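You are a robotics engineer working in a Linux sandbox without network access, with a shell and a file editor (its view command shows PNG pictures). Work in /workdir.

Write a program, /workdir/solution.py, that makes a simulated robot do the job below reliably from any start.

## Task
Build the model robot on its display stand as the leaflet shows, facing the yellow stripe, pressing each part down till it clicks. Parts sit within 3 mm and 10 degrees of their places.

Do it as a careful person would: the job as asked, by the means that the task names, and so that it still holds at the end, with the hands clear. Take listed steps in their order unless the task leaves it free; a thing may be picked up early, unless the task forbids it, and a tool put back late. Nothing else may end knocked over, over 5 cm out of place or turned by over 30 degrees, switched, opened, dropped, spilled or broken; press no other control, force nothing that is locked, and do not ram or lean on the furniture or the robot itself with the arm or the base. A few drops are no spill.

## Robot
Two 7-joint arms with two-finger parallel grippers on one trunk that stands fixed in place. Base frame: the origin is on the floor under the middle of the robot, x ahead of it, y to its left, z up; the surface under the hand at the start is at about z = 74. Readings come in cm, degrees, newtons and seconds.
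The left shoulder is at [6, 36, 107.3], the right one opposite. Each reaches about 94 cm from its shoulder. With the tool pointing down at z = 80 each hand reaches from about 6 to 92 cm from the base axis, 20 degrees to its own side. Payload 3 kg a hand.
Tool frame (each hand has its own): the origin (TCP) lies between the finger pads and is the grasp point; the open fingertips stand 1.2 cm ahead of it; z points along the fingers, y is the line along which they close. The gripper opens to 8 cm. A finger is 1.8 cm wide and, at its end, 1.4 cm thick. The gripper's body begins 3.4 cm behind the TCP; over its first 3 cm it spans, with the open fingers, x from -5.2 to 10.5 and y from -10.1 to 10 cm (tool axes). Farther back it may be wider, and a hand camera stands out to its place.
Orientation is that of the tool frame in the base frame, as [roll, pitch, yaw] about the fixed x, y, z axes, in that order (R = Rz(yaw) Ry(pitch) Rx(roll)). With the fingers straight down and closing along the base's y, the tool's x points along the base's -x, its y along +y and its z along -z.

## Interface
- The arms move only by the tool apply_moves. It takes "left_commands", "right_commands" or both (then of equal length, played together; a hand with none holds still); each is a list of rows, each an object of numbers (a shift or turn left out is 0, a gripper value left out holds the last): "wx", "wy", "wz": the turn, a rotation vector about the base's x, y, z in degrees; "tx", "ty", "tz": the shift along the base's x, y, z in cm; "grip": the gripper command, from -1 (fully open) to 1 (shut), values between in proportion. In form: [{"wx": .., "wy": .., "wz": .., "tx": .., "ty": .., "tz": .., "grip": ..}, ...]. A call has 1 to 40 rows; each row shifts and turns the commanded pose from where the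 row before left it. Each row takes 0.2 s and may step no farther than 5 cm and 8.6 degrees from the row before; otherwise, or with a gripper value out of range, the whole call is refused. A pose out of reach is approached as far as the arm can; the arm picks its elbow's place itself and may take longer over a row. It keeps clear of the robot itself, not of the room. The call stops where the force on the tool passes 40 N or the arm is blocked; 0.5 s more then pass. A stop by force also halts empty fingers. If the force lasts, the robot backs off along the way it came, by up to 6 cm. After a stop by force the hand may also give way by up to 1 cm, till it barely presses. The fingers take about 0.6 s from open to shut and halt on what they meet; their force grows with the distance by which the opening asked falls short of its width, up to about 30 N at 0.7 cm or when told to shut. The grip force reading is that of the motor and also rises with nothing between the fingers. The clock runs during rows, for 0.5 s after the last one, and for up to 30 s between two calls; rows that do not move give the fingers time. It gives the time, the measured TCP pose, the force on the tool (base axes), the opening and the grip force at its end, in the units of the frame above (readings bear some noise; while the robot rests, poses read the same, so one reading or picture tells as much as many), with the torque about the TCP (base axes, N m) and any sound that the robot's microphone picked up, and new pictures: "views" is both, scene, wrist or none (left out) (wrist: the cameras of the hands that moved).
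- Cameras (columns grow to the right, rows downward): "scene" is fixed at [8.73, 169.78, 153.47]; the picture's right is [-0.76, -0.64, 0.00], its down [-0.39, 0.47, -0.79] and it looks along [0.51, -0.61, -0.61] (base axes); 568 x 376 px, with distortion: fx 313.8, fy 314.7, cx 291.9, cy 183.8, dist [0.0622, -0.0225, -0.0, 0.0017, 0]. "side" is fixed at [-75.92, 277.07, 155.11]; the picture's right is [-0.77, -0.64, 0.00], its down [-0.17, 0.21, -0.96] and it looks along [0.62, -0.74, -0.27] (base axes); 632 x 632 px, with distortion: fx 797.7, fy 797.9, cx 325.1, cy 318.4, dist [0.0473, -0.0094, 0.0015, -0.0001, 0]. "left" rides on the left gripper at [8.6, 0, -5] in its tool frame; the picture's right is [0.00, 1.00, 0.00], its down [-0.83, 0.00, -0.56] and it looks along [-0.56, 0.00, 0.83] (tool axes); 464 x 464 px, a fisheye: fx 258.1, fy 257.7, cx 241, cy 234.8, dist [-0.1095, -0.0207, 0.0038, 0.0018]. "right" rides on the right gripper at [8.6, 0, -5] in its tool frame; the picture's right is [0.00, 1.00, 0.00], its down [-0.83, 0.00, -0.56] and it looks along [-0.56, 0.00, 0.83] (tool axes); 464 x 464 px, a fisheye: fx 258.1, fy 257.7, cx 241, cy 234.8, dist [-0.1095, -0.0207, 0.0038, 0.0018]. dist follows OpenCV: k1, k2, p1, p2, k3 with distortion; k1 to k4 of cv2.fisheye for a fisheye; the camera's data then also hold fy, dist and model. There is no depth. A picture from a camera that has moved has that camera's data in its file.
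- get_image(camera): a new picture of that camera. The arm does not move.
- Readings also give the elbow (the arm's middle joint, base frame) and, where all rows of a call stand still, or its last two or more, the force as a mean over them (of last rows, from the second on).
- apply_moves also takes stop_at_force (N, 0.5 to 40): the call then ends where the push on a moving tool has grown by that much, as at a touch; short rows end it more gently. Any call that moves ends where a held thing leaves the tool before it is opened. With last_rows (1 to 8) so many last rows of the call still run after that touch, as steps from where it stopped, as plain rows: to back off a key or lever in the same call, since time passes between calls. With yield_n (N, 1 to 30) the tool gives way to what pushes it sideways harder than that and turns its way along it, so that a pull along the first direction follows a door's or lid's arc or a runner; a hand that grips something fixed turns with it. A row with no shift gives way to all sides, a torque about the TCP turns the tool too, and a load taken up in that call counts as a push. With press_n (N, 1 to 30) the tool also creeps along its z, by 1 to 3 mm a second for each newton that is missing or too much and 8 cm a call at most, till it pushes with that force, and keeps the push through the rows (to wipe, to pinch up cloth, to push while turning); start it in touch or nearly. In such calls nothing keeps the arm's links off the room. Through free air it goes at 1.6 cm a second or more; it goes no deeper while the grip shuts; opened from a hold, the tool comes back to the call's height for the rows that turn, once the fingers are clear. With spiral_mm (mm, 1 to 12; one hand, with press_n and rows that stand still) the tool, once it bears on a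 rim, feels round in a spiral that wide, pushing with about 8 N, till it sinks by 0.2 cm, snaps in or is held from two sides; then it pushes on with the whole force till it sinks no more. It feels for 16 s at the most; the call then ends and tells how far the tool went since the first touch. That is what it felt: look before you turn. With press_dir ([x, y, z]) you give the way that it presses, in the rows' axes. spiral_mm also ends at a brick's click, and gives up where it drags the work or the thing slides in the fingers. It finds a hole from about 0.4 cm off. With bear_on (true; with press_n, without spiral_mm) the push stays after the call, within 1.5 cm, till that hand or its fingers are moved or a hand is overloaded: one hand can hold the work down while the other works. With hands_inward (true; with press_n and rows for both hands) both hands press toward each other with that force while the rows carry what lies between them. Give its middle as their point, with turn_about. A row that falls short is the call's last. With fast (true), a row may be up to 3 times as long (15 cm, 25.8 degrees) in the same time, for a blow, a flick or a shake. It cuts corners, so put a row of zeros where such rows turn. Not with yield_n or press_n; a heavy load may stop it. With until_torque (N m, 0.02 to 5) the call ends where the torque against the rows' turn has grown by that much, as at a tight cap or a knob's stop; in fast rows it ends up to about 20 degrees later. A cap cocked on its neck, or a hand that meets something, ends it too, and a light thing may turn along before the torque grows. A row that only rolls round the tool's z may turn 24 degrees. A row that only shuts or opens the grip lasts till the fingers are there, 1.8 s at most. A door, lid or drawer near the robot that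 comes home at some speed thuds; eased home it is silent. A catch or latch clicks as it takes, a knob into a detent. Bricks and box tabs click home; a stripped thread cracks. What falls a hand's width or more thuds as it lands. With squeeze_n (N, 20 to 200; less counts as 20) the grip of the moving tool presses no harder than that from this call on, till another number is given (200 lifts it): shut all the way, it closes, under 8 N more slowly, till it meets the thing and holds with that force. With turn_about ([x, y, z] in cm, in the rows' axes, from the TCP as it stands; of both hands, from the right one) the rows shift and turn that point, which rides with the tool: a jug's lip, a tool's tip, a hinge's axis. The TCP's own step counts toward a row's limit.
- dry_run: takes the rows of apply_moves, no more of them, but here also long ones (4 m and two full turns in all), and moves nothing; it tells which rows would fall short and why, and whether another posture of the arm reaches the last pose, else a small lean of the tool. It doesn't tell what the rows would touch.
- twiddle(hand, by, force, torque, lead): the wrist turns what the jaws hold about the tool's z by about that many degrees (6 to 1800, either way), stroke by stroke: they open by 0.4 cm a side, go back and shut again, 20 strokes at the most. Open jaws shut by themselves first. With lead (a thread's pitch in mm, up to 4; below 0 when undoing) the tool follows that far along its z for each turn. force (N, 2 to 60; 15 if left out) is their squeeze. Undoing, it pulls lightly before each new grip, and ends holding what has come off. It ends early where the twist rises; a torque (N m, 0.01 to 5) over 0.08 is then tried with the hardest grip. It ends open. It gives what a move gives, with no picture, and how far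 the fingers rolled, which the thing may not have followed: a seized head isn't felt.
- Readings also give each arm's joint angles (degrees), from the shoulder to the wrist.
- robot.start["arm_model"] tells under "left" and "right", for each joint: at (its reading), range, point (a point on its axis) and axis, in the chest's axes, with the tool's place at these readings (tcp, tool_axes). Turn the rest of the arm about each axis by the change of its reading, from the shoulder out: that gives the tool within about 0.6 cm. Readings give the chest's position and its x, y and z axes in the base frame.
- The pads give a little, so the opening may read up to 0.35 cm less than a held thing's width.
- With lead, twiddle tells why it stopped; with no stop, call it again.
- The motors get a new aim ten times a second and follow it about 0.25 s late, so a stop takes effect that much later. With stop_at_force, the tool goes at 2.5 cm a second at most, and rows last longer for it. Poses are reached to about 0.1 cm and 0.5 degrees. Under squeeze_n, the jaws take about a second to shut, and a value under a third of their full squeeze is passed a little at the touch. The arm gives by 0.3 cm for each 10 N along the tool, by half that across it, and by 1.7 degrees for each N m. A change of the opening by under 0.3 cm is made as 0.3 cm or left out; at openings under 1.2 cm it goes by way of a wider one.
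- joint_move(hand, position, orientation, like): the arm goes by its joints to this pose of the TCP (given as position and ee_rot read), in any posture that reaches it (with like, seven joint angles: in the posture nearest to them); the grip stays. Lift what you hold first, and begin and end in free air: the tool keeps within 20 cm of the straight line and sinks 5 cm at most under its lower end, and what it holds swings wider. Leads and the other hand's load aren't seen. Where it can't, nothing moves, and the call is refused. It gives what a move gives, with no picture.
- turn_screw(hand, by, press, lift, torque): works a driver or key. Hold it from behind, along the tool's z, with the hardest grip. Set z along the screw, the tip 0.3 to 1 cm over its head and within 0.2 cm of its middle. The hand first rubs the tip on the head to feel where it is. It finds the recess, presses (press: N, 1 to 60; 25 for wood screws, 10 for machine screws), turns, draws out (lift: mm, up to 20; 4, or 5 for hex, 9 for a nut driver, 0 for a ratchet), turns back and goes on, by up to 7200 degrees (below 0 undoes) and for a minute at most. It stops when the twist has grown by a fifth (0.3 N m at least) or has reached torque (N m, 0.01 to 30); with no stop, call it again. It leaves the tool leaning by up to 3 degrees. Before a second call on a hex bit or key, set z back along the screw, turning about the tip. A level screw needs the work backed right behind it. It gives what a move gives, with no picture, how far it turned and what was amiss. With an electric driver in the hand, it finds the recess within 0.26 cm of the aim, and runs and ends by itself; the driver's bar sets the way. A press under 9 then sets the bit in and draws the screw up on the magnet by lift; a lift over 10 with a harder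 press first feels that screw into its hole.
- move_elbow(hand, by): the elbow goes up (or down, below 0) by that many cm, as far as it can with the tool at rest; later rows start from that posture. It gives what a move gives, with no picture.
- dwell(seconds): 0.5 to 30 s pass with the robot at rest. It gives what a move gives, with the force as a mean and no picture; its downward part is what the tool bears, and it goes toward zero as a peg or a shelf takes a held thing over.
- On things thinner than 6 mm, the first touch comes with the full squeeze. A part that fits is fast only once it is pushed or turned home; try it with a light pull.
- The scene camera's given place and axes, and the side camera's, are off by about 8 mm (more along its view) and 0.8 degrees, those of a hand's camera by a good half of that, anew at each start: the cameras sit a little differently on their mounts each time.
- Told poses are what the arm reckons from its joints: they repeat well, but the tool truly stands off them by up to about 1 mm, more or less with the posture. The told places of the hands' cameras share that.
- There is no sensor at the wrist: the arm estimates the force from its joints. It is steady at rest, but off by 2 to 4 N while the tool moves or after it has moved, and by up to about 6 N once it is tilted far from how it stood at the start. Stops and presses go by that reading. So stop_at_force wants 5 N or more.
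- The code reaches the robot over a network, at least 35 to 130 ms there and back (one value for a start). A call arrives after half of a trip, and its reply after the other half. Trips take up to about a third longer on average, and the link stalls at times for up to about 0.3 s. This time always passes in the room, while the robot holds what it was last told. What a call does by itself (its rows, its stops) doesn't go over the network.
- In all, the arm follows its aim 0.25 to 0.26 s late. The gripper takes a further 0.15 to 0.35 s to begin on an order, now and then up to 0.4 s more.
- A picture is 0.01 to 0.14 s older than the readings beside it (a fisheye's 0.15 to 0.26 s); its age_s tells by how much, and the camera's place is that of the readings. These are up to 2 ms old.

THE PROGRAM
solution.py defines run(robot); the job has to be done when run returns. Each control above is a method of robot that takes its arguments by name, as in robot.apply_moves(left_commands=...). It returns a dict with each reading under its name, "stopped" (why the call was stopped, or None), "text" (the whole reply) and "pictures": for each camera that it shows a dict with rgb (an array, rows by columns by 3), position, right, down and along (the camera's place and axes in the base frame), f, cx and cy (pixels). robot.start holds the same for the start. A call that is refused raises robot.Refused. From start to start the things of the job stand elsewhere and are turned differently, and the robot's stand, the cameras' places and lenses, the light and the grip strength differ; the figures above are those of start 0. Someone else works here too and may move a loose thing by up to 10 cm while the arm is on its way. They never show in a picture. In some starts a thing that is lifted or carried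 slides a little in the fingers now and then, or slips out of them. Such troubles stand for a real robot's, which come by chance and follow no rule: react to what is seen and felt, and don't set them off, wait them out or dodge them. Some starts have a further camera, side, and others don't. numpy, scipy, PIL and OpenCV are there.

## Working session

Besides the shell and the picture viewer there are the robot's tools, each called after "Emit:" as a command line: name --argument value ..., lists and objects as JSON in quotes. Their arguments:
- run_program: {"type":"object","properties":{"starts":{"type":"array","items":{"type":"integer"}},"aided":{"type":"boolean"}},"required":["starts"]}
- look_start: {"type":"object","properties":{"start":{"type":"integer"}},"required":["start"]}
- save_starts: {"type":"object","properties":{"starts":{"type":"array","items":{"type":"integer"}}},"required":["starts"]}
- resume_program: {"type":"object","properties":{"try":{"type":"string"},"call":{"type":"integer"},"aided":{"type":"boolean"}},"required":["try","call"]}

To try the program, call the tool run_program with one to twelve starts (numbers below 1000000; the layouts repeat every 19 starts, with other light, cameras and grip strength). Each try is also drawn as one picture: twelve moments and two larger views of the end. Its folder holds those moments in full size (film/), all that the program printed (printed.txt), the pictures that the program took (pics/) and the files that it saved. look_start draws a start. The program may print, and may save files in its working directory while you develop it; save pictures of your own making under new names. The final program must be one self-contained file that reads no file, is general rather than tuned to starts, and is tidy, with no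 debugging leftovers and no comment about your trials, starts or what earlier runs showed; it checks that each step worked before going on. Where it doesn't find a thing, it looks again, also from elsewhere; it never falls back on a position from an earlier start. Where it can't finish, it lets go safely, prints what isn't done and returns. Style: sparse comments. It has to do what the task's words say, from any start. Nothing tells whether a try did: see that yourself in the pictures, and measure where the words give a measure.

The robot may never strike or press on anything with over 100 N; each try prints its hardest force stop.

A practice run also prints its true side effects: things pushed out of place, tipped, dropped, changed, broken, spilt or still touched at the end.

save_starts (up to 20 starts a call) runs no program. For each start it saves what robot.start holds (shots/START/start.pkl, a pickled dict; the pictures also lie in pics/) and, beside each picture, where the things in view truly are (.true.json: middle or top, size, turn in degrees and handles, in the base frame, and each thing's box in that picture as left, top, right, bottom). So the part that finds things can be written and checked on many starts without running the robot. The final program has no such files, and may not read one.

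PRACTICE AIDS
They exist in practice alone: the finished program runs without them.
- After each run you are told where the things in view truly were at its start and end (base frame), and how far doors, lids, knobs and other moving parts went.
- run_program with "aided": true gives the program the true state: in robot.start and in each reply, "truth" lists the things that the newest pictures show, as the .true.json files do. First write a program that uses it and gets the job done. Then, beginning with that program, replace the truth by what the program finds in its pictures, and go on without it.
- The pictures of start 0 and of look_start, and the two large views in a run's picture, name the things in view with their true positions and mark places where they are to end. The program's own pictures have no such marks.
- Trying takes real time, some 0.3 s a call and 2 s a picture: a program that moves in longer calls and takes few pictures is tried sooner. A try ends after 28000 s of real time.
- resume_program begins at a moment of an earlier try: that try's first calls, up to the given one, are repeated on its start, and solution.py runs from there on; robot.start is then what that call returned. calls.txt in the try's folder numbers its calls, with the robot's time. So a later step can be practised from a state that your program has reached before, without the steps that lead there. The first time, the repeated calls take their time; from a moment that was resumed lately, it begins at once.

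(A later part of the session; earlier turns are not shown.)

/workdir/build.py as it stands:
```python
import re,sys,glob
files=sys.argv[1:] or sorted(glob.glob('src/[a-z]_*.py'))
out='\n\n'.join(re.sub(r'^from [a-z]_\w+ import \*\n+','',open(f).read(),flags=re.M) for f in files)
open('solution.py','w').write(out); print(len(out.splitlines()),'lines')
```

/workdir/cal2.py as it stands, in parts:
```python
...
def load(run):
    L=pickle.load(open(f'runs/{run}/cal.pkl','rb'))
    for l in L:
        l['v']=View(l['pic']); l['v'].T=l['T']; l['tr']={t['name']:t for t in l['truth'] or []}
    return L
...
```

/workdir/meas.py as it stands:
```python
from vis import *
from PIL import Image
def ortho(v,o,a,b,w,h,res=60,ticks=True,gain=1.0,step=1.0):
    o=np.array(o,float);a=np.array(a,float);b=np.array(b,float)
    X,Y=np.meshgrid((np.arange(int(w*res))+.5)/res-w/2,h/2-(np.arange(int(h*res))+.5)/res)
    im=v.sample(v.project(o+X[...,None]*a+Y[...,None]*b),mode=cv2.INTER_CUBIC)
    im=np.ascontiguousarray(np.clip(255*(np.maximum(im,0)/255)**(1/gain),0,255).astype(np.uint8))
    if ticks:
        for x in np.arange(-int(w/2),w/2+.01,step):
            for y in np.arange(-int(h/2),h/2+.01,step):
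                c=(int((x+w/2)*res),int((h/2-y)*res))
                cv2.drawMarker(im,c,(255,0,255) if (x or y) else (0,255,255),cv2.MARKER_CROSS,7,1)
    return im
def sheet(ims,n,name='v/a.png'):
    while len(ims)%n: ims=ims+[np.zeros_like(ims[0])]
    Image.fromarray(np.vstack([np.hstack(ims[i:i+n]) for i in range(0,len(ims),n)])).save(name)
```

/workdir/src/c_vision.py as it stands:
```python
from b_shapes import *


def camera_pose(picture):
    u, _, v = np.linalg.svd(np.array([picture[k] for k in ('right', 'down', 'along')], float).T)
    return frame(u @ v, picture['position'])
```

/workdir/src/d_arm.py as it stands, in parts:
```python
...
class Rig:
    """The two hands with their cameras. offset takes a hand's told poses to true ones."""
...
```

Emit:
run_program --starts '[22]' --aided true

```text
start 22: the program ran to its end; ended at 164 s after 126 calls; force stops 0; side effects: none; picture: runs/010_start22/film.png
truly, at the start (base frame, cm): red trimmed leg middle [58.0, -2.7, 76.4], turned -139.0 degrees; green trimmed leg middle [78.1, -36.2, 76.3], turned -129.0 degrees; robot waist middle [65.1, 7.8, 76.0], turned 161.0 degrees; robot chest middle [74.7, 15.1, 77.3], turned -86.0 degrees; robot backpack middle [58.4, 32.0, 75.8], turned -154.0 degrees; red trimmed arm middle [78.3, 4.3, 76.7], turned 47.0 degrees; red shoulder guard middle [61.7, 20.1, 75.6], turned 17.0 degrees; green trimmed arm middle [62.7, -32.5, 76.2], turned -108.0 degrees; green shoulder guard middle [69.5, -28.7, 75.6], turned 174.0 degrees; robot head middle [67.7, -52.8, 76.4], turned 109.0 degrees; yellow beacon middle [67.4, -46.3, 75.5], turned -12.0 degrees; robot shield middle [67.8, -38.7, 75.9], turned -145.0 degrees; robot mallet middle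 [69.6, -21.5, 75.6], turned 89.0 degrees; blue craft board middle [68.5, -10.0, 76.2], turned -90.0 degrees; display stand middle [72.0, -10.0, 75.8], turned -90.0 degrees; calculator clear button middle [84.1, 9.1, 75.6], slid to -0.0 (shut 0.0, open 0.2)
truly, at the end (base frame, cm): red trimmed leg middle [58.0, -2.7, 76.4], turned -139.0 degrees; green trimmed leg middle [78.1, -36.2, 76.3], turned -129.0 degrees; robot waist middle [65.1, 7.8, 76.0], turned 161.0 degrees; robot chest middle [74.7, 15.1, 77.3], turned -86.0 degrees; robot backpack middle [58.4, 32.0, 75.8], turned -154.0 degrees; red trimmed arm middle [78.3, 4.3, 76.7], turned 47.0 degrees; red shoulder guard middle [61.7, 20.1, 75.6], turned 17.0 degrees; green trimmed arm middle [62.7, -32.5, 76.2], turned -108.0 degrees; green shoulder guard middle [69.5, -28.7, 75.6], turned 174.0 degrees; robot head middle [67.7, -52.8, 76.4], turned 109.0 degrees; yellow beacon middle [67.4, -46.3, 75.5], turned -12.0 degrees; robot shield middle [67.8, -38.7, 75.9], turned -145.0 degrees; robot mallet middle [69.6, -21.5, 75.6], turned 89.0 degrees; bunch of keys middle [62.0, 45.7, 74.3], turned 13.0 degrees; wind-up radio crank middle [75.3, 45.4, 83.9], turned to -0.0 degrees (shut 0.0, open 360.0); wind-up radio mode switch middle [71.8, 46.5, 77.1], slid to 0.0 (shut 0.0, open 1.6)
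truly, parts that move: calculator clear button slides from 0 (shut) to 2 (open) mm: -0 at the start, -0 to -0 on the way, -0 at the end; spares drawer slides from 0 (shut) to 95 (open) mm: 0 at the start, 0 to 0 on the way, 0 at the end; washers drawer slides from 0 (shut) to 95 (open) mm: 0 at the start, 0 to 0 on the way, 0 at the end; calculator plus button slides from 0 (shut) to 2 (open) mm: -0 at the start, -0 to -0 on the way, -0 at the end; calculator zero button slides from 0 (shut) to 2 (open) mm: -0 at the start, -0 to -0 on the way, -0 at the end; calculator equals button slides from 0 (shut) to 2 (open) mm: -0 at the start, -0 to -0 on the way, -0 at the end; wind-up radio crank turns from 0 (shut) to 360 (open) degrees: -0 at the start, -0 to -0 on the way, -0 at the end; left pencil drawer slides from 0 (shut) to 300 (open) mm: 0 at the start, 0 to 0 on the way, 0 at the end
 41.  -0.  89. -19.  50. -82.] 85.9 2.7
stand right [ 73.1 -12.   87.1] [16.2 47.3  0.8 75.9 13.2 65.8 50.1] [17. 47.  0. 76. 14. 66. 50.] 92.1 2.8
stand right [71.2 -8.5 89.6] [   1.1   55.4   35.5   65.5  -27.1   82.3 -165. ] [  23.   50.    0.   66.    1.   79. -177.] 99.9 2.9
survey right [ 70.1 -18.   96.7] [11.8 26.3  4.5 97.7 -2.5 56.2 17.3] [16. 26. -0. 98. -0. 56. 16.] 106.6 3.0
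survey right [ 70.1 -32.   96.8] [  2.4  22.1   1.3 104.1  -0.7  53.7   4. ] [  4.  22.  -0. 104.  -0.  54.   4.] 109.1 3.1
survey right [ 70.1 -46.   96.8] [ -6.9  23.2  -2.2 102.3   1.1  54.5  -9.7] [ -9.  23.   0. 102.   0.  55.  -9.] 111.6 3.1
robot mallet right [ 71.5 -22.1  86. ] [ 7.4 35.9  5.2 99.3 -4.4 44.9 -5.2] [12. 36. -0. 99. -0. 45. -8.] 115.2 3.2
robot mallet right [ 72.4 -21.5  83.6] [ -10.3   43.8   26.3   95.   -24.9   47.3 -113.3] [  12.   40.   -0.   96.   -0.   44. -128.] 119.7 3.3
green shoulder guard right [ 68.7 -27.5  86. ] [-16.8  33.5  26.  108.2 -20.7  42.6 -99.1] [   8.   30.    0.  109.    0.   41. -112.] 121.6 3.4
green shoulder guard right [ 67.1 -28.8  83.6] [  3.7  30.8   3.1 112.7  -2.4  36.4   8.3] [  7.  31.   0. 113.   0.  36.   6.] 126.2 3.5
green trimmed arm right [ 64.1 -32.4  86.6] [  1.   23.    2.6 120.3  -2.1  36.8   5. ] [  4.  23.  -0. 120.  -0.  37.   4.] 128.1 3.6
green trimmed arm right [ 63.9 -34.5  84.2] [ -21.3   27.5   22.5  120.5  -18.2   35.3 -106.1] [   2.   25.   -0.  121.   -0.   34. -118.] 132.7 3.7
green trimmed leg right [ 76.5 -34.9  86.7] [-13.5  42.5  17.6  88.8 -15.1  50.8 -90.6] [  1.  41.   0.  89.   0.  50. -99.] 135.4 3.8
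green trimmed leg right [ 76.7 -33.8  84.3] [ 4.5 43.6 -3.3 88.4  3.4 47.8 19.5] [ 2. 44.  0. 88.  0. 48. 21.] 141.2 4.0
robot shield right [ 69.6 -38.1  86.2] [  2.4  30.8  -4.5 107.9   3.3  41.3  16.3] [ -2.  31.  -0. 108.  -0.  41.  19.] 143.3 4.1
robot shield right [ 69.3 -41.2  84. ] [-17.2  33.7  13.2 108.  -12.   39.5 -76.9] [ -5.  33.  -0. 108.  -0.  39. -84.] 147.3 4.2
yellow beacon right [ 68.1 -45.1  85.8] [-17.6  30.3   9.8 109.8  -7.5  40.6 -63.5] [ -8.  30.   0. 110.   0.  40. -69.] 149.2 4.3
yellow beacon right [ 66.2 -44.3  83.4] [  4.1  30.6 -12.  114.3  10.8  36.2  45. ] [ -8.  30.   0. 114.   0.  36.  52.] 153.7 4.4
robot head right [ 68.4 -54.   86.8] [ -3.3  32.8 -13.9 104.5  10.6  44.   37.4] [-16.  32.  -0. 105.  -0.  43.  44.] 156.1 4.5
robot head right [ 67.  -54.   86.8] [-35.2  30.7  17.3 110.3   9.7  37.9 -88.1] [-19.  30.   1. 110.  23.  40. -96.] 160.8 4.6
```

```bash
cd /workdir; cat runs/010*/printed.txt | cut -c1-200
```

```text
stand left [70.6 -7.  87.2] [31.6 56.2  3.3 60.9 -3.1 62.9 54.9] [34. 56. -0. 61. -0. 63. 54.] 6.3 0.6
stand left [ 72.  -10.1  89.7] [ 20.6  54.   20.1  68.5 -12.6  46.6 -21.2] [ 34.  52.   0.  69.   9.  46. -31.] 10.1 0.7
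stand left [ 69.2 -10.4  87. ] [ 27.5  58.7  20.2  60.4 -35.9  64.3 -85.7] [ 39.  57.  -0.  62. -17.  60. -93.] 14.3 0.8
stand left [67.8 -8.7 89.2] [  12.5   57.9   38.4   66.   -34.8   66.9 -169.3] [  36.   51.    0.   67.    0.   62. -184.] 18.1 1.0
survey left [70.2 -2.  96.7] [26.6 41.9  5.9 72.1 -4.4 66.  32.7] [31. 42. -0. 72. -0. 66. 31.] 25.0 1.0
survey left [70.2 12.1 96.7] [16.9 29.7  4.2 92.4 -2.7 58.1 21.9] [20. 30. -0. 92. -0. 58. 20.] 27.5 1.1
survey left [70.1 26.1 96.9] [  7.6  23.2   1.4 102.2  -0.9  54.6   9.3] [  9.  23.  -0. 102.  -0.  55.   9.] 30.0 1.1
red trimmed leg left [60.  -2.  86.6] [ 26.1  34.3   9.9 101.5  -7.2  44.8  19.9] [ 35.  34.   0. 101.   1.  45.  15.] 34.0 1.2
red trimmed leg left [60.7 -2.8 84.4] [  8.7  42.6  30.4  97.7 -27.6  47.2 -88.6] [  35.   38.    0.   99.    0.   43. -105.] 38.5 1.3
red trimmed arm left [75.3  4.9 87. ] [   6.3   55.5   27.6   68.3  -25.8   62.  -104.6] [  24.   52.   -0.   69.   -0.   59. -116.] 41.2 1.4
red trimmed arm left [76.1  4.4 84.8] [21.7 56.1  4.  64.9 -3.5 58.7 25.8] [24. 56.  0. 65.  0. 59. 24.] 46.2 1.5
robot waist left [66.6  7.9 86.4] [19.5 35.4  6.1 99.8 -5.4 45.1 28.4] [ 25.  35.  -0. 100.  -0.  45.  25.] 48.5 1.6
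robot waist left [65.7  8.9 86.4] [-10.9  41.4  36.8 100.9 -12.   47.4 -92.7] [  21.   35.    0.  101.   19.   49. -112.] 53.3 1.7
robot chest left [74.  13.8 87.7] [ -2.6  45.7  26.8  84.6 -23.2  55.5 -89.5] [  18.   42.   -0.   85.   -0.   53. -102.] 55.4 1.8
robot chest left [72.4 15.2 85.3] [13.3 40.9  4.8 91.7 -4.1 47.6 19.6] [17. 41.  0. 92.  0. 47. 17.] 60.0 1.9
red shoulder guard left [63.2 20.2 85.9] [ 10.5  25.2   5.  118.1  -3.3  36.8  17.6] [ 15.  25.   0. 118.   0.  37.  15.] 62.3 2.0
red shoulder guard left [62.8 22.1 83.7] [-12.1  29.5  25.5 119.2 -21.2  35.3 -91.7] [  14.   27.    0.  120.    0.   33. -106.] 66.8 2.1
robot backpack left [57.  30.6 86.1] [-19.2  16.1  24.2 134.7 -13.3  31.3 -84.6] [  6.  15.  -0. 135.  -1.  31. -94.] 69.2 2.2
robot backpack left [58.1 30.  86.2] [ 13.6  14.5  -8.1 140.5 -22.4  12.5  47.1] [  6.  14.  -1. 140. -28.  13.  51.] 73.9 2.3
stand right [70.3 -9.2 87.2] [ 14.4  39.6   9.8  91.4  -8.   49.6 -12.6] [ 23.  39.   0.  92.   0.  49. -17.] 82.1 2.5
stand right [71.  -8.2 87.1] [ 13.5  42.   15.6  88.5 -32.   53.7 -74.9] [ 26.  41.  -0.  89. -19.  50. -82.] 85.9 2.7
stand right [ 73.1 -12.   87.1] [16.2 47.3  0.8 75.9 13.2 65.8 50.1] [17. 47.  0. 76. 14. 66. 50.] 92.1 2.8
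stand right [71.2 -8.5 89.6] [   1.1   55.4   35.5   65.5  -27.1   82.3 -165. ] [  23.   50.    0.   66.    1.   79. -177.] 99.9 2.9
survey right [ 70.1 -18.   96.7] [11.8 26.3  4.5 97.7 -2.5 56.2 17.3] [16. 26. -0. 98. -0. 56. 16.] 106.6 3.0
survey right [ 70.1 -32.   96.8] [  2.4  22.1   1.3 104.1  -0.7  53.7   4. ] [  4.  22.  -0. 104.  -0.  54.   4.] 109.1 3.1
survey right [ 70.1 -46.   96.8] [ -6.9  23.2  -2.2 102.3   1.1  54.5  -9.7] [ -9.  23.   0. 102.   0.  55.  -9.] 111.6 3.1
robot mallet right [ 71.5 -22.1  86. ] [ 7.4 35.9  5.2 99.3 -4.4 44.9 -5.2] [12. 36. -0. 99. -0. 45. -8.] 115.2 3.2
robot mallet right [ 72.4 -21.5  83.6] [ -10.3   43.8   26.3   95.   -24.9   47.3 -113.3] [  12.   40.   -0.   96.   -0.   44. -128.] 119.7 3.3
green shoulder guard right [ 68.7 -27.5  86. ] [-16.8  33.5  26.  108.2 -20.7  42.6 -99.1] [   8.   30.    0.  109.    0.   41. -112.] 121.6 3.4
green shoulder guard right [ 67.1 -28.8  83.6] [  3.7  30.8   3.1 112.7  -2.4  36.4   8.3] [  7.  31.   0. 113.   0.  36.   6.] 126.2 3.5
green trimmed arm right [ 64.1 -32.4  86.6] [  1.   23.    2.6 120.3  -2.1  36.8   5. ] [  4.  23.  -0. 120.  -0.  37.   4.] 128.1 3.6
green trimmed arm right [ 63.9 -34.5  84.2] [ -21.3   27.5   22.5  120.5  -18.2   35.3 -106.1] [   2.   25.   -0.  121.   -0.   34. -118.] 132.7 3.7
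green trimmed leg right [ 76.5 -34.9  86.7] [-13.5  42.5  17.6  88.8 -15.1  50.8 -90.6] [  1.  41.   0.  89.   0.  50. -99.] 135.4 3.8
green trimmed leg right [ 76.7 -33.8  84.3] [ 4.5 43.6 -3.3 88.4  3.4 47.8 19.5] [ 2. 44.  0. 88.  0. 48. 21.] 141.2 4.0
robot shield right [ 69.6 -38.1  86.2] [  2.4  30.8  -4.5 107.9   3.3  41.3  16.3] [ -2.  31.  -0. 108.  -0.  41.  19.] 143.3 4.1
robot shield right [ 69.3 -41.2  84. ] [-17.2  33.7  13.2 108.  -12.   39.5 -76.9] [ -5.  33.  -0. 108.  -0.  39. -84.] 147.3 4.2
yellow beacon right [ 68.1 -45.1  85.8] [-17.6  30.3   9.8 109.8  -7.5  40.6 -63.5] [ -8.  30.   0. 110.   0.  40. -69.] 149.2 4.3
yellow beacon right [ 66.2 -44.3  83.4] [  4.1  30.6 -12.  114.3  10.8  36.2  45. ] [ -8.  30.   0. 114.   0.  36.  52.] 153.7 4.4
robot head right [ 68.4 -54.   86.8] [ -3.3  32.8 -13.9 104.5  10.6  44.   37.4] [-16.  32.  -0. 105.  -0.  43.  44.] 156.1 4.5
robot head right [ 67.  -54.   86.8] [-35.2  30.7  17.3 110.3   9.7  37.9 -88.1] [-19.  30.   1. 110.  23.  40. -96.] 160.8 4.6
```

```bash
cd /workdir && sed -i '/print(tag,h,np.round/d' dev_survey.py && python3 build.py src/a_geo.py src/b_shapes.py src/c_vision.py src/d_arm.py dev_survey.py
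```

```text
591 lines
```

Emit:
run_program --starts '[19,20,21,23,24,25,26,27]' --aided true

```text
start 19: the program ran to its end; ended at 179 s after 126 calls; force stops 0; side effects: none; picture: runs/011_start19/film.png
truly, at the start (base frame, cm): red trimmed leg middle [65.3, 12.2, 76.4], turned 19.0 degrees; green trimmed leg middle [62.1, -36.5, 76.3], turned -95.0 degrees; robot waist middle [63.6, 20.7, 76.0], turned -170.0 degrees; robot chest middle [66.9, 31.1, 77.3], turned 91.0 degrees; robot backpack middle [71.8, 40.7, 75.8], turned -78.0 degrees; red trimmed arm middle [51.7, 1.8, 76.7], turned 107.0 degrees; red shoulder guard middle [50.6, 34.2, 75.4], turned -64.0 degrees; green trimmed arm middle [74.8, -33.4, 75.9], turned -7.0 degrees; green shoulder guard middle [71.9, -14.4, 75.6], turned -109.0 degrees; robot head middle [50.4, -24.4, 76.1], turned -23.0 degrees; yellow beacon middle [74.9, -25.0, 75.5], turned -22.0 degrees; robot shield middle [64.0, -30.0, 75.9], turned 102.0 degrees; robot mallet middle [57.4, -37.7, 75.6], turned 41.0 degrees; blue craft board middle [63.5, 0.0, 76.2], turned -90.0 degrees; display stand middle [67.0, 0.0, 75.8], turned -90.0 degrees; calculator clear button middle [79.1, 19.1, 75.6], slid to -0.0 (shut 0.0, open 0.2)
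truly, at the end (base frame, cm): red trimmed leg middle [65.3, 12.2, 76.4], turned 19.0 degrees; green trimmed leg middle [62.1, -36.5, 76.3], turned -95.0 degrees; robot waist middle [63.6, 20.7, 76.0], turned -170.0 degrees; robot chest middle [66.9, 31.1, 77.3], turned 91.0 degrees; robot backpack middle [71.8, 40.7, 75.8], turned -78.0 degrees; red trimmed arm middle [51.7, 1.8, 76.7], turned 107.0 degrees; red shoulder guard middle [50.6, 34.2, 75.4], turned -64.0 degrees; green trimmed arm middle [74.8, -33.4, 75.9], turned -7.0 degrees; green shoulder guard middle [71.9, -14.4, 75.6], turned -109.0 degrees; robot head middle [50.4, -24.4, 76.1], turned -23.0 degrees; yellow beacon middle [74.9, -25.0, 75.5], turned -22.0 degrees; robot shield middle [64.0, -30.0, 75.9], turned 102.0 degrees; robot mallet middle [57.4, -37.7, 75.6], turned 41.0 degrees; spares drawer middle [63.1, -70.4, 102.4], slid to 0.0 (shut 0.0, open 9.5); washers drawer middle [63.1, -70.4, 108.3], slid to 0.0 (shut 0.0, open 9.5); wind-up radio crank middle [70.5, 58.6, 83.9], turned to -0.0 degrees (shut 0.0, open 360.0)
truly, parts that move: calculator clear button slides from 0 (shut) to 2 (open) mm: -0 at the start, -0 to -0 on the way, -0 at the end; spares drawer slides from 0 (shut) to 95 (open) mm: 0 at the start, 0 to 0 on the way, 0 at the end; washers drawer slides from 0 (shut) to 95 (open) mm: 0 at the start, 0 to 0 on the way, 0 at the end; cells drawer slides from 0 (shut) to 95 (open) mm: -0 at the start, -0 to -0 on the way, -0 at the end; calculator plus button slides from 0 (shut) to 2 (open) mm: -0 at the start, -0 to -0 on the way, -0 at the end; calculator zero button slides from 0 (shut) to 2 (open) mm: -0 at the start, -0 to -0 on the way, -0 at the end; calculator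 equals button slides from 0 (shut) to 2 (open) mm: -0 at the start, -0 to -0 on the way, -0 at the end; wind-up radio crank turns from 0 (shut) to 360 (open) degrees: -0 at the start, -0 to -0 on the way, -0 at the end

start 20: the program crashed; ended at 2 s after 4 calls; force stops 0; side effects: none; picture: runs/011_start20/film.png
truly, at the start (base frame, cm): red trimmed leg middle [46.2, 24.5, 76.4], turned -105.0 degrees; green trimmed leg middle [52.6, -3.0, 76.3], turned -10.0 degrees; robot waist middle [66.4, 22.3, 76.0], turned -96.0 degrees; robot chest middle [55.3, 18.5, 77.3], turned -156.0 degrees; robot backpack middle [51.2, 44.0, 75.8], turned 23.0 degrees; red trimmed arm middle [48.1, 9.5, 76.7], turned 98.0 degrees; red shoulder guard middle [57.0, 36.3, 75.6], turned 27.0 degrees; green trimmed arm middle [56.8, -11.3, 76.2], turned 171.0 degrees; green shoulder guard middle [46.1, -17.1, 75.5], turned 105.0 degrees; robot head middle [67.9, -30.2, 76.4], turned 97.0 degrees; yellow beacon middle [69.4, -20.6, 75.5], turned 56.0 degrees; robot shield middle [46.4, -25.7, 75.9], turned 128.0 degrees; robot mallet middle [49.1, -35.1, 75.6], turned -140.0 degrees; calculator clear button middle [74.1, 24.0, 75.6], slid to -0.0 (shut 0.0, open 0.2); calculator zero button middle [74.1, 21.3, 75.6], slid to -0.0 (shut 0.0, open 0.2); calculator equals button middle [74.1, 18.6, 75.6], slid to -0.0 (shut 0.0, open 0.2)
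truly, at the end (base frame, cm): red trimmed leg middle [46.2, 24.5, 76.4], turned -105.0 degrees; green trimmed leg middle [52.6, -3.0, 76.3], turned -10.0 degrees; robot waist middle [66.4, 22.3, 76.0], turned -96.0 degrees; robot chest middle [55.3, 18.5, 77.3], turned -156.0 degrees; robot backpack middle [51.2, 44.0, 75.8], turned 23.0 degrees; red trimmed arm middle [48.1, 9.5, 76.7], turned 98.0 degrees; red shoulder guard middle [57.0, 36.3, 75.6], turned 27.0 degrees; green trimmed arm middle [56.8, -11.3, 76.2], turned 171.0 degrees; green shoulder guard middle [46.1, -17.1, 75.5], turned 105.0 degrees; robot head middle [67.9, -30.2, 76.4], turned 97.0 degrees; yellow beacon middle [69.4, -20.6, 75.5], turned 56.0 degrees; robot shield middle [46.4, -25.7, 75.9], turned 128.0 degrees; robot mallet middle [49.1, -35.1, 75.6], turned -140.0 degrees; calculator clear button middle [74.1, 24.0, 75.6], slid to -0.0 (shut 0.0, open 0.2); robot leaflet middle [82.9, -18.0, 87.3], turned -90.0 degrees; calculator zero button middle [74.1, 21.3, 75.6], slid to -0.0 (shut 0.0, open 0.2)
truly, parts that move: calculator clear button slides from 0 (shut) to 2 (open) mm: -0 at the start, -0 to -0 on the way, -0 at the end; calculator zero button slides from 0 (shut) to 2 (open) mm: -0 at the start, -0 to -0 on the way, -0 at the end; calculator equals button slides from 0 (shut) to 2 (open) mm: -0 at the start, -0 to -0 on the way, -0 at the end
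Traceback (most recent call last):
  File "solution.py", line 565, in run
    S=np.array(truth['display stand']['centre']); M=S-[3.5,0,1]
               ~~~~~^^^^^^^^^^^^^^^^^
KeyError: 'display stand'

start 21: the program ran to its end; ended at 164 s after 126 calls; force stops 0; side effects: none; picture: runs/011_start21/film.png
truly, at the start (base frame, cm): red trimmed leg middle [64.3, 17.6, 76.4], turned -72.0 degrees; green trimmed leg middle [72.4, -23.6, 76.3], turned 70.0 degrees; robot waist middle [61.2, 26.5, 76.0], turned 133.0 degrees; robot chest middle [74.4, 15.3, 77.3], turned -53.0 degrees; robot backpack middle [61.0, 40.5, 75.8], turned 118.0 degrees; red trimmed arm middle [57.2, 5.1, 76.7], turned 101.0 degrees; red shoulder guard middle [76.1, 34.9, 75.6], turned 81.0 degrees; green trimmed arm middle [72.6, -15.7, 76.2], turned 84.0 degrees; green shoulder guard middle [76.4, -44.5, 75.4], turned -117.0 degrees; robot head middle [62.1, -36.7, 76.4], turned 173.0 degrees; yellow beacon middle [82.3, -33.5, 74.8], turned -16.0 degrees; robot shield middle [75.1, -31.5, 75.9], turned 81.0 degrees; robot mallet middle [60.8, -10.4, 75.6], turned -85.0 degrees; blue craft board middle [68.5, 0.0, 76.2], turned -90.0 degrees; display stand middle [72.0, 0.0, 75.8], turned -90.0 degrees; robot leaflet middle [92.9, -23.0, 87.3], turned -90.0 degrees
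truly, at the end (base frame, cm): red trimmed leg middle [64.3, 17.6, 76.4], turned -72.0 degrees; green trimmed leg middle [72.4, -23.6, 76.3], turned 70.0 degrees; robot waist middle [61.2, 26.5, 76.0], turned 133.0 degrees; robot chest middle [74.4, 15.3, 77.3], turned -53.0 degrees; robot backpack middle [61.0, 40.5, 75.8], turned 118.0 degrees; red trimmed arm middle [57.2, 5.1, 76.7], turned 101.0 degrees; red shoulder guard middle [76.1, 34.9, 75.6], turned 81.0 degrees; green trimmed arm middle [72.6, -15.7, 76.2], turned 84.0 degrees; green shoulder guard middle [76.4, -44.5, 75.4], turned -117.0 degrees; robot head middle [62.1, -36.7, 76.4], turned 173.0 degrees; yellow beacon middle [82.3, -33.5, 74.8], turned -16.0 degrees; robot shield middle [75.1, -31.5, 75.9], turned 81.0 degrees; robot mallet middle [60.8, -10.4, 75.6], turned -85.0 degrees; spares drawer middle [68.1, -70.4, 102.4], slid to 0.0 (shut 0.0, open 9.5); bunch of keys middle [65.6, 56.7, 74.3], turned 5.0 degrees; wind-up radio crank middle [76.1, 56.6, 83.9], turned to -0.0 degrees (shut 0.0, open 360.0)
truly, parts that move: calculator plus button slides from 0 (shut) to 2 (open) mm: -0 at the start, -0 to -0 on the way, -0 at the end; calculator clear button slides from 0 (shut) to 2 (open) mm: -0 at the start, -0 to -0 on the way, -0 at the end; calculator zero button slides from 0 (shut) to 2 (open) mm: -0 at the start, -0 to -0 on the way, -0 at the end; calculator equals button slides from 0 (shut) to 2 (open) mm: -0 at the start, -0 to -0 on the way, -0 at the end; wind-up radio crank turns from 0 (shut) to 360 (open) degrees: -0 at the start, -0 to -0 on the way, -0 at the end; wind-up radio mode switch slides from 0 (shut) to 16 (open) mm: 0 at the start, 0 to 0 on the way, 0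 at the end; right pencil drawer slides from 0 (shut) to 300 (open) mm: 0 at the start, 0 to 0 on the way, 0 at the end; cash box right dial turns from 0 (shut) to 324 (open) degrees: 0 at the start, 0 to 0 on the way, 0 at the end

start 23: the program ran to its end; ended at 184 s after 130 calls; force stops 0; side effects: none; picture: runs/011_start23/film.png
truly, at the start (base frame, cm): red trimmed leg middle [58.3, 8.7, 76.4], turned 14.0 degrees; green trimmed leg middle [57.1, -35.7, 76.3], turned 86.0 degrees; robot waist middle [56.8, 18.8, 76.0], turned 174.0 degrees; robot chest middle [71.0, 18.9, 77.3], turned -178.0 degrees; robot backpack middle [70.4, 32.1, 75.8], turned -11.0 degrees; red trimmed arm middle [75.8, 12.7, 76.7], turned 51.0 degrees; red shoulder guard middle [57.2, 26.6, 75.6], turned -103.0 degrees; green trimmed arm middle [67.4, -17.8, 76.2], turned -89.0 degrees; green shoulder guard middle [73.3, -50.1, 75.3], turned -7.0 degrees; robot head middle [79.2, -34.9, 76.4], turned 167.0 degrees; yellow beacon middle [68.3, -26.6, 75.5], turned -73.0 degrees; robot shield middle [67.5, -42.8, 75.9], turned -127.0 degrees; robot mallet middle [69.9, -36.9, 75.6], turned -100.0 degrees; wind-up radio crank middle [76.7, 50.6, 83.9], turned to -0.0 degrees (shut 0.0, open 360.0); bunch of keys middle [63.3, 53.4, 74.3], turned 17.0 degrees; wind-up radio mode switch middle [73.3, 51.9, 77.1], slid to 0.0 (shut 0.0, open 1.6)
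truly, at the end (base frame, cm): red trimmed leg middle [58.3, 8.7, 76.4], turned 14.0 degrees; green trimmed leg middle [57.1, -35.7, 76.3], turned 86.0 degrees; robot waist middle [56.8, 18.8, 76.0], turned 174.0 degrees; robot chest middle [71.0, 18.9, 77.3], turned -178.0 degrees; robot backpack middle [70.4, 32.1, 75.8], turned -11.0 degrees; red trimmed arm middle [75.8, 12.7, 76.7], turned 51.0 degrees; red shoulder guard middle [57.2, 26.6, 75.6], turned -103.0 degrees; green trimmed arm middle [67.4, -17.8, 76.2], turned -89.0 degrees; green shoulder guard middle [73.3, -50.1, 75.3], turned -7.0 degrees; robot head middle [79.2, -34.9, 76.4], turned 167.0 degrees; yellow beacon middle [68.3, -26.6, 75.5], turned -73.0 degrees; robot shield middle [67.5, -42.8, 75.9], turned -127.0 degrees; robot mallet middle [69.9, -36.9, 75.6], turned -100.0 degrees; bunch of keys middle [63.3, 53.4, 74.3], turned 17.0 degrees; wind-up radio crank middle [76.7, 50.6, 83.9], turned to -0.0 degrees (shut 0.0, open 360.0); wind-up radio mode switch middle [73.3, 51.9, 77.1], slid to 0.0 (shut 0.0, open 1.6)
truly, parts that move: wind-up radio crank turns from 0 (shut) to 360 (open) degrees: -0 at the start, -0 to -0 on the way, -0 at the end; wind-up radio mode switch slides from 0 (shut) to 16 (open) mm: 0 at the start, 0 to 0 on the way, 0 at the end; spares drawer slides from 0 (shut) to 95 (open) mm: 0 at the start, 0 to 0 on the way, 0 at the end; washers drawer slides from 0 (shut) to 95 (open) mm: 0 at the start, 0 to 0 on the way, 0 at the end; calculator plus button slides from 0 (shut) to 2 (open) mm: -0 at the start, -0 to -0 on the way, -0 at the end; calculator clear button slides from 0 (shut) to 2 (open) mm: -0 at the start, -0 to -0 on the way, -0 at the end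; calculator zero button slides from 0 (shut) to 2 (open) mm: -0 at the start, -0 to -0 on the way, -0 at the end; calculator equals button slides from 0 (shut) to 2 (open) mm: -0 at the start, -0 to -0 on the way, -0 at the end

start 24: the program ran to its end; ended at 169 s after 126 calls; force stops 0; side effects: none; picture: runs/011_start24/film.png
truly, at the start (base frame, cm): red trimmed leg middle [65.8, 6.7, 76.4], turned -106.0 degrees; green trimmed leg middle [62.9, -28.7, 76.3], turned 73.0 degrees; robot waist middle [64.3, 16.2, 76.0], turned 18.0 degrees; robot chest middle [69.1, 34.3, 77.3], turned -100.0 degrees; robot backpack middle [65.4, 46.6, 75.8], turned -56.0 degrees; red trimmed arm middle [78.2, 19.4, 78.1], turned -84.0 degrees; red shoulder guard middle [65.7, 24.0, 75.6], turned -155.0 degrees; green trimmed arm middle [78.0, -15.4, 76.2], turned -19.0 degrees; green shoulder guard middle [77.8, -8.7, 75.6], turned 33.0 degrees; robot head middle [68.1, -4.5, 76.4], turned -174.0 degrees; yellow beacon middle [60.1, -25.5, 74.9], turned -138.0 degrees; robot shield middle [84.9, -20.4, 75.9], turned 137.0 degrees; robot mallet middle [64.5, -35.1, 75.6], turned 79.0 degrees; wind-up radio crank middle [79.7, 56.1, 83.9], turned to -0.0 degrees (shut 0.0, open 360.0); blue craft board middle [73.5, 5.0, 76.2], turned -90.0 degrees; display stand middle [77.0, 5.0, 75.8], turned -90.0 degrees
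truly, at the end (base frame, cm): red trimmed leg middle [65.8, 6.7, 76.4], turned -106.0 degrees; green trimmed leg middle [62.9, -28.7, 76.3], turned 73.0 degrees; robot waist middle [64.3, 16.2, 76.0], turned 18.0 degrees; robot chest middle [69.1, 34.3, 77.3], turned -100.0 degrees; robot backpack middle [65.4, 46.6, 75.8], turned -56.0 degrees; red trimmed arm middle [78.2, 19.4, 78.1], turned -84.0 degrees; red shoulder guard middle [65.7, 24.0, 75.6], turned -155.0 degrees; green trimmed arm middle [78.0, -15.4, 76.2], turned -19.0 degrees; green shoulder guard middle [77.8, -8.7, 75.6], turned 33.0 degrees; robot head middle [68.1, -4.5, 76.4], turned -174.0 degrees; yellow beacon middle [60.1, -25.5, 74.9], turned -138.0 degrees; robot shield middle [84.9, -20.4, 75.9], turned 137.0 degrees; robot mallet middle [64.5, -35.1, 75.6], turned 79.0 degrees; spares drawer middle [73.1, -65.4, 102.4], slid to 0.0 (shut 0.0, open 9.5); washers drawer middle [73.1, -65.4, 108.3], slid to 0.0 (shut 0.0, open 9.5); cells drawer middle [73.1, -65.4, 114.2], slid to -0.0 (shut 0.0, open 9.5)
truly, parts that move: wind-up radio crank turns from 0 (shut) to 360 (open) degrees: -0 at the start, -0 to -0 on the way, -0 at the end; spares drawer slides from 0 (shut) to 95 (open) mm: 0 at the start, 0 to 0 on the way, 0 at the end; washers drawer slides from 0 (shut) to 95 (open) mm: 0 at the start, 0 to 0 on the way, 0 at the end; cells drawer slides from 0 (shut) to 95 (open) mm: -0 at the start, -0 to -0 on the way, -0 at the end; calculator plus button slides from 0 (shut) to 2 (open) mm: -0 at the start, -0 to -0 on the way, -0 at the end; calculator clear button slides from 0 (shut) to 2 (open) mm: -0 at the start, -0 to -0 on the way, -0 at the end; calculator zero button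 slides from 0 (shut) to 2 (open) mm: -0 at the start, -0 to -0 on the way, -0 at the end; calculator equals button slides from 0 (shut) to 2 (open) mm: -0 at the start, -0 to -0 on the way, -0 at the end

start 25: the program ran to its end; ended at 173 s after 130 calls; force stops 0; side effects: none; picture: runs/011_start25/film.png
truly, at the start (base frame, cm): red trimmed leg middle [44.8, -2.1, 76.4], turned 167.0 degrees; green trimmed leg middle [61.6, -39.1, 76.3], turned 77.0 degrees; robot waist middle [51.3, 17.9, 76.0], turned 107.0 degrees; robot chest middle [59.7, 15.1, 77.3], turned -86.0 degrees; robot backpack middle [64.1, 23.1, 75.8], turned -144.0 degrees; red trimmed arm middle [49.2, 8.5, 76.7], turned -116.0 degrees; red shoulder guard middle [42.0, 18.5, 75.6], turned 165.0 degrees; green trimmed arm middle [57.6, -26.9, 76.2], turned 102.0 degrees; green shoulder guard middle [43.5, -30.0, 75.6], turned -154.0 degrees; robot head middle [54.9, -54.9, 76.2], turned -27.0 degrees; yellow beacon middle [66.9, -25.8, 74.7], turned -13.0 degrees; robot shield middle [45.2, -47.8, 75.9], turned -135.0 degrees; robot mallet middle [64.6, -34.2, 75.6], turned -45.0 degrees; calculator clear button middle [69.1, 9.1, 75.6], slid to -0.0 (shut 0.0, open 0.2); calculator one button middle [71.6, 9.1, 75.6], slid to -0.0 (shut 0.0, open 0.2); ultrasonic cleaner start button middle [90.4, 10.4, 83.8], slid to -0.0 (shut 0.0, open 0.2)
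truly, at the end (base frame, cm): red trimmed leg middle [44.8, -2.1, 76.4], turned 167.0 degrees; green trimmed leg middle [61.6, -39.1, 76.3], turned 77.0 degrees; robot waist middle [51.3, 17.9, 76.0], turned 107.0 degrees; robot chest middle [57.2, 21.9, 77.3], turned -89.0 degrees; robot backpack middle [64.1, 23.1, 75.8], turned -144.0 degrees; red trimmed arm middle [49.2, 8.5, 76.7], turned -116.0 degrees; red shoulder guard middle [42.0, 18.5, 75.6], turned 165.0 degrees; green trimmed arm middle [57.6, -26.9, 76.2], turned 102.0 degrees; green shoulder guard middle [43.5, -30.0, 75.6], turned -154.0 degrees; robot head middle [54.9, -54.9, 76.2], turned -27.0 degrees; yellow beacon middle [66.9, -25.8, 74.7], turned -13.0 degrees; robot shield middle [45.2, -47.8, 75.9], turned -135.0 degrees; robot mallet middle [64.6, -34.2, 75.6], turned -45.0 degrees; wind-up radio crank middle [61.1, 46.2, 83.9], turned to -0.0 degrees (shut 0.0, open 360.0); wind-up radio middle [60.8, 49.5, 78.2], turned -86.0 degrees; bunch of keys middle [47.3, 46.2, 74.3], turned 5.0 degrees
truly, parts that move: calculator clear button slides from 0 (shut) to 2 (open) mm: -0 at the start, -0 to -0 on the way, -0 at the end; calculator one button slides from 0 (shut) to 2 (open) mm: -0 at the start, -0 to -0 on the way, -0 at the end; ultrasonic cleaner start button slides from 0 (shut) to 2 (open) mm: -0 at the start, -0 to -0 on the way, -0 at the end; calculator plus button slides from 0 (shut) to 2 (open) mm: -0 at the start, -0 to -0 on the way, -0 at the end; calculator zero button slides from 0 (shut) to 2 (open) mm: -0 at the start, -0 to -0 on the way, -0 at the end; calculator equals button slides from 0 (shut) to 2 (open) mm: -0 at the start, -0 to -0 on the way, -0 at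 the end; wind-up radio crank turns from 0 (shut) to 360 (open) degrees: -0 at the start, -0 to -0 on the way, -0 at the end; left pencil drawer slides from 0 (shut) to 300 (open) mm: 0 at the start, 0 to 0 on the way, 0 at the end

start 26: the program ran to its end; ended at 169 s after 126 calls; force stops 0; side effects: none; picture: runs/011_start26/film.png
truly, at the start (base frame, cm): red trimmed leg middle [40.5, -1.4, 75.8], turned 169.0 degrees; green trimmed leg middle [54.8, -22.6, 76.3], turned 23.0 degrees; robot waist middle [61.6, 22.4, 76.0], turned 99.0 degrees; robot chest middle [43.5, 34.5, 77.3], turned 87.0 degrees; robot backpack middle [66.4, 36.1, 75.8], turned 40.0 degrees; red trimmed arm middle [43.3, 8.2, 76.7], turned -139.0 degrees; red shoulder guard middle [52.7, 31.6, 75.6], turned -13.0 degrees; green trimmed arm middle [41.9, -10.7, 75.9], turned 170.0 degrees; green shoulder guard middle [50.8, -13.8, 75.6], turned -79.0 degrees; robot head middle [44.2, -39.8, 76.4], turned 56.0 degrees; yellow beacon middle [43.6, -26.5, 75.5], turned -1.0 degrees; robot shield middle [56.1, -37.3, 75.9], turned 6.0 degrees; robot mallet middle [64.0, -25.0, 75.6], turned -93.0 degrees; display stand middle [57.0, 0.0, 75.8], turned -90.0 degrees; blue craft board middle [53.5, 0.0, 76.2], turned -90.0 degrees; robot leaflet middle [77.9, -23.0, 87.3], turned -90.0 degrees
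truly, at the end (base frame, cm): red trimmed leg middle [40.5, -1.4, 75.8], turned 169.0 degrees; green trimmed leg middle [54.8, -22.6, 76.3], turned 23.0 degrees; robot waist middle [61.6, 22.4, 76.0], turned 99.0 degrees; robot chest middle [43.5, 34.5, 77.3], turned 87.0 degrees; robot backpack middle [66.4, 36.1, 75.8], turned 40.0 degrees; red trimmed arm middle [43.3, 8.2, 76.7], turned -139.0 degrees; red shoulder guard middle [52.7, 31.6, 75.6], turned -13.0 degrees; green trimmed arm middle [41.9, -10.7, 75.9], turned 170.0 degrees; green shoulder guard middle [50.8, -13.8, 75.6], turned -79.0 degrees; robot head middle [44.2, -39.8, 76.4], turned 56.0 degrees; yellow beacon middle [43.6, -26.5, 75.5], turned -1.0 degrees; robot shield middle [56.1, -37.3, 75.9], turned 6.0 degrees; robot mallet middle [64.0, -25.0, 75.6], turned -93.0 degrees; wind-up radio crank middle [58.5, 55.6, 83.9], turned to -0.0 degrees (shut 0.0, open 360.0); spares drawer middle [53.1, -70.4, 102.4], slid to 0.0 (shut 0.0, open 9.5); washers drawer middle [53.1, -70.4, 108.3], slid to 0.0 (shut 0.0, open 9.5)
truly, parts that move: spares drawer slides from 0 (shut) to 95 (open) mm: 0 at the start, 0 to 0 on the way, 0 at the end; washers drawer slides from 0 (shut) to 95 (open) mm: 0 at the start, 0 to 0 on the way, 0 at the end; cells drawer slides from 0 (shut) to 95 (open) mm: -0 at the start, -0 to -0 on the way, -0 at the end; calculator plus button slides from 0 (shut) to 2 (open) mm: -0 at the start, -0 to -0 on the way, -0 at the end; calculator clear button slides from 0 (shut) to 2 (open) mm: -0 at the start, -0 to -0 on the way, -0 at the end; calculator zero button slides from 0 (shut) to 2 (open) mm: -0 at the start, -0 to -0 on the way, -0 at the end; wind-up radio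 crank turns from 0 (shut) to 360 (open) degrees: -0 at the start, -0 to -0 on the way, -0 at the end; calculator one button slides from 0 (shut) to 2 (open) mm: -0 at the start, -0 to -0 on the way, -0 at the end

start 27: the program ran to its end; ended at 178 s after 130 calls; force stops 0; side effects: none; picture: runs/011_start27/film.png
truly, at the start (base frame, cm): red trimmed leg middle [42.9, 2.4, 76.4], turned 28.0 degrees; green trimmed leg middle [54.6, -36.8, 76.3], turned 6.0 degrees; robot waist middle [40.5, -3.7, 75.7], turned 90.0 degrees; robot chest middle [64.0, 17.6, 77.3], turned -58.0 degrees; robot backpack middle [59.4, 32.7, 75.8], turned -101.0 degrees; red trimmed arm middle [51.7, 2.0, 76.7], turned -175.0 degrees; red shoulder guard middle [41.6, 25.5, 75.6], turned -167.0 degrees; green trimmed arm middle [52.9, -24.0, 76.2], turned 4.0 degrees; green shoulder guard middle [57.0, -46.7, 75.6], turned -118.0 degrees; robot head middle [63.7, -49.1, 76.4], turned -179.0 degrees; yellow beacon middle [64.3, -39.6, 75.5], turned 37.0 degrees; robot shield middle [40.9, -32.0, 75.8], turned -116.0 degrees; robot mallet middle [46.8, -46.7, 75.6], turned 59.0 degrees; calculator clear button middle [69.1, 9.0, 75.6], slid to -0.0 (shut 0.0, open 0.2); calculator zero button middle [69.1, 6.3, 75.6], slid to -0.0 (shut 0.0, open 0.2); calculator equals button middle [69.1, 3.6, 75.6], slid to -0.0 (shut 0.0, open 0.2)
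truly, at the end (base frame, cm): red trimmed leg middle [42.9, 2.4, 76.4], turned 28.0 degrees; green trimmed leg middle [54.6, -36.8, 76.3], turned 6.0 degrees; robot waist middle [40.5, -3.7, 75.7], turned 90.0 degrees; robot chest middle [64.0, 17.6, 77.3], turned -58.0 degrees; robot backpack middle [59.4, 32.7, 75.8], turned -101.0 degrees; red trimmed arm middle [51.7, 2.0, 76.7], turned -175.0 degrees; red shoulder guard middle [41.6, 25.5, 75.6], turned -167.0 degrees; green trimmed arm middle [52.9, -24.0, 76.2], turned 4.0 degrees; green shoulder guard middle [57.0, -46.7, 75.6], turned -118.0 degrees; robot head middle [63.7, -49.1, 76.4], turned -179.0 degrees; yellow beacon middle [64.3, -39.6, 75.5], turned 37.0 degrees; robot shield middle [40.9, -32.0, 75.8], turned -116.0 degrees; robot mallet middle [46.8, -46.7, 75.6], turned 59.0 degrees; wind-up radio crank middle [60.9, 41.7, 83.9], turned to -0.0 degrees (shut 0.0, open 360.0); wind-up radio middle [60.1, 44.9, 78.2], turned -77.0 degrees; wind-up radio mode switch middle [57.3, 42.0, 77.1], slid to 0.0 (shut 0.0, open 1.6)
truly, parts that move: calculator clear button slides from 0 (shut) to 2 (open) mm: -0 at the start, -0 to -0 on the way, -0 at the end; calculator zero button slides from 0 (shut) to 2 (open) mm: -0 at the start, -0 to -0 on the way, -0 at the end; calculator equals button slides from 0 (shut) to 2 (open) mm: -0 at the start, -0 to -0 on the way, -0 at the end; calculator plus button slides from 0 (shut) to 2 (open) mm: -0 at the start, -0 to -0 on the way, -0 at the end; wind-up radio crank turns from 0 (shut) to 360 (open) degrees: -0 at the start, -0 to -0 on the way, -0 at the end; wind-up radio mode switch slides from 0 (shut) to 16 (open) mm: 0 at the start, 0 to 0 on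 the way, 0 at the end; right pencil drawer slides from 0 (shut) to 300 (open) mm: 0 at the start, 0 to 0 on the way, 0 at the end; left pencil drawer slides from 0 (shut) to 300 (open) mm: 0 at the start, 0 to 0 on the way, 0 at the end
```

```bash
cd /workdir
cat runs/011*/printed.txt | grep -c TROUBLE; cat > d1.py <<'E'
import pickle,glob,numpy as np
from PIL import Image
from meas import sheet
ims=[]
for r in ['010_start22','011_start19','011_start24']:
    L=pickle.load(open(f'runs/{r}/log.pkl','rb'))
    S=[l for l in L if l['tag']=='survey']
    ims+=[S[k]['pic']['rgb'] for k in (2,0,5)]
sheet(ims,3)
E
python3 d1.py
```

```text
0
```

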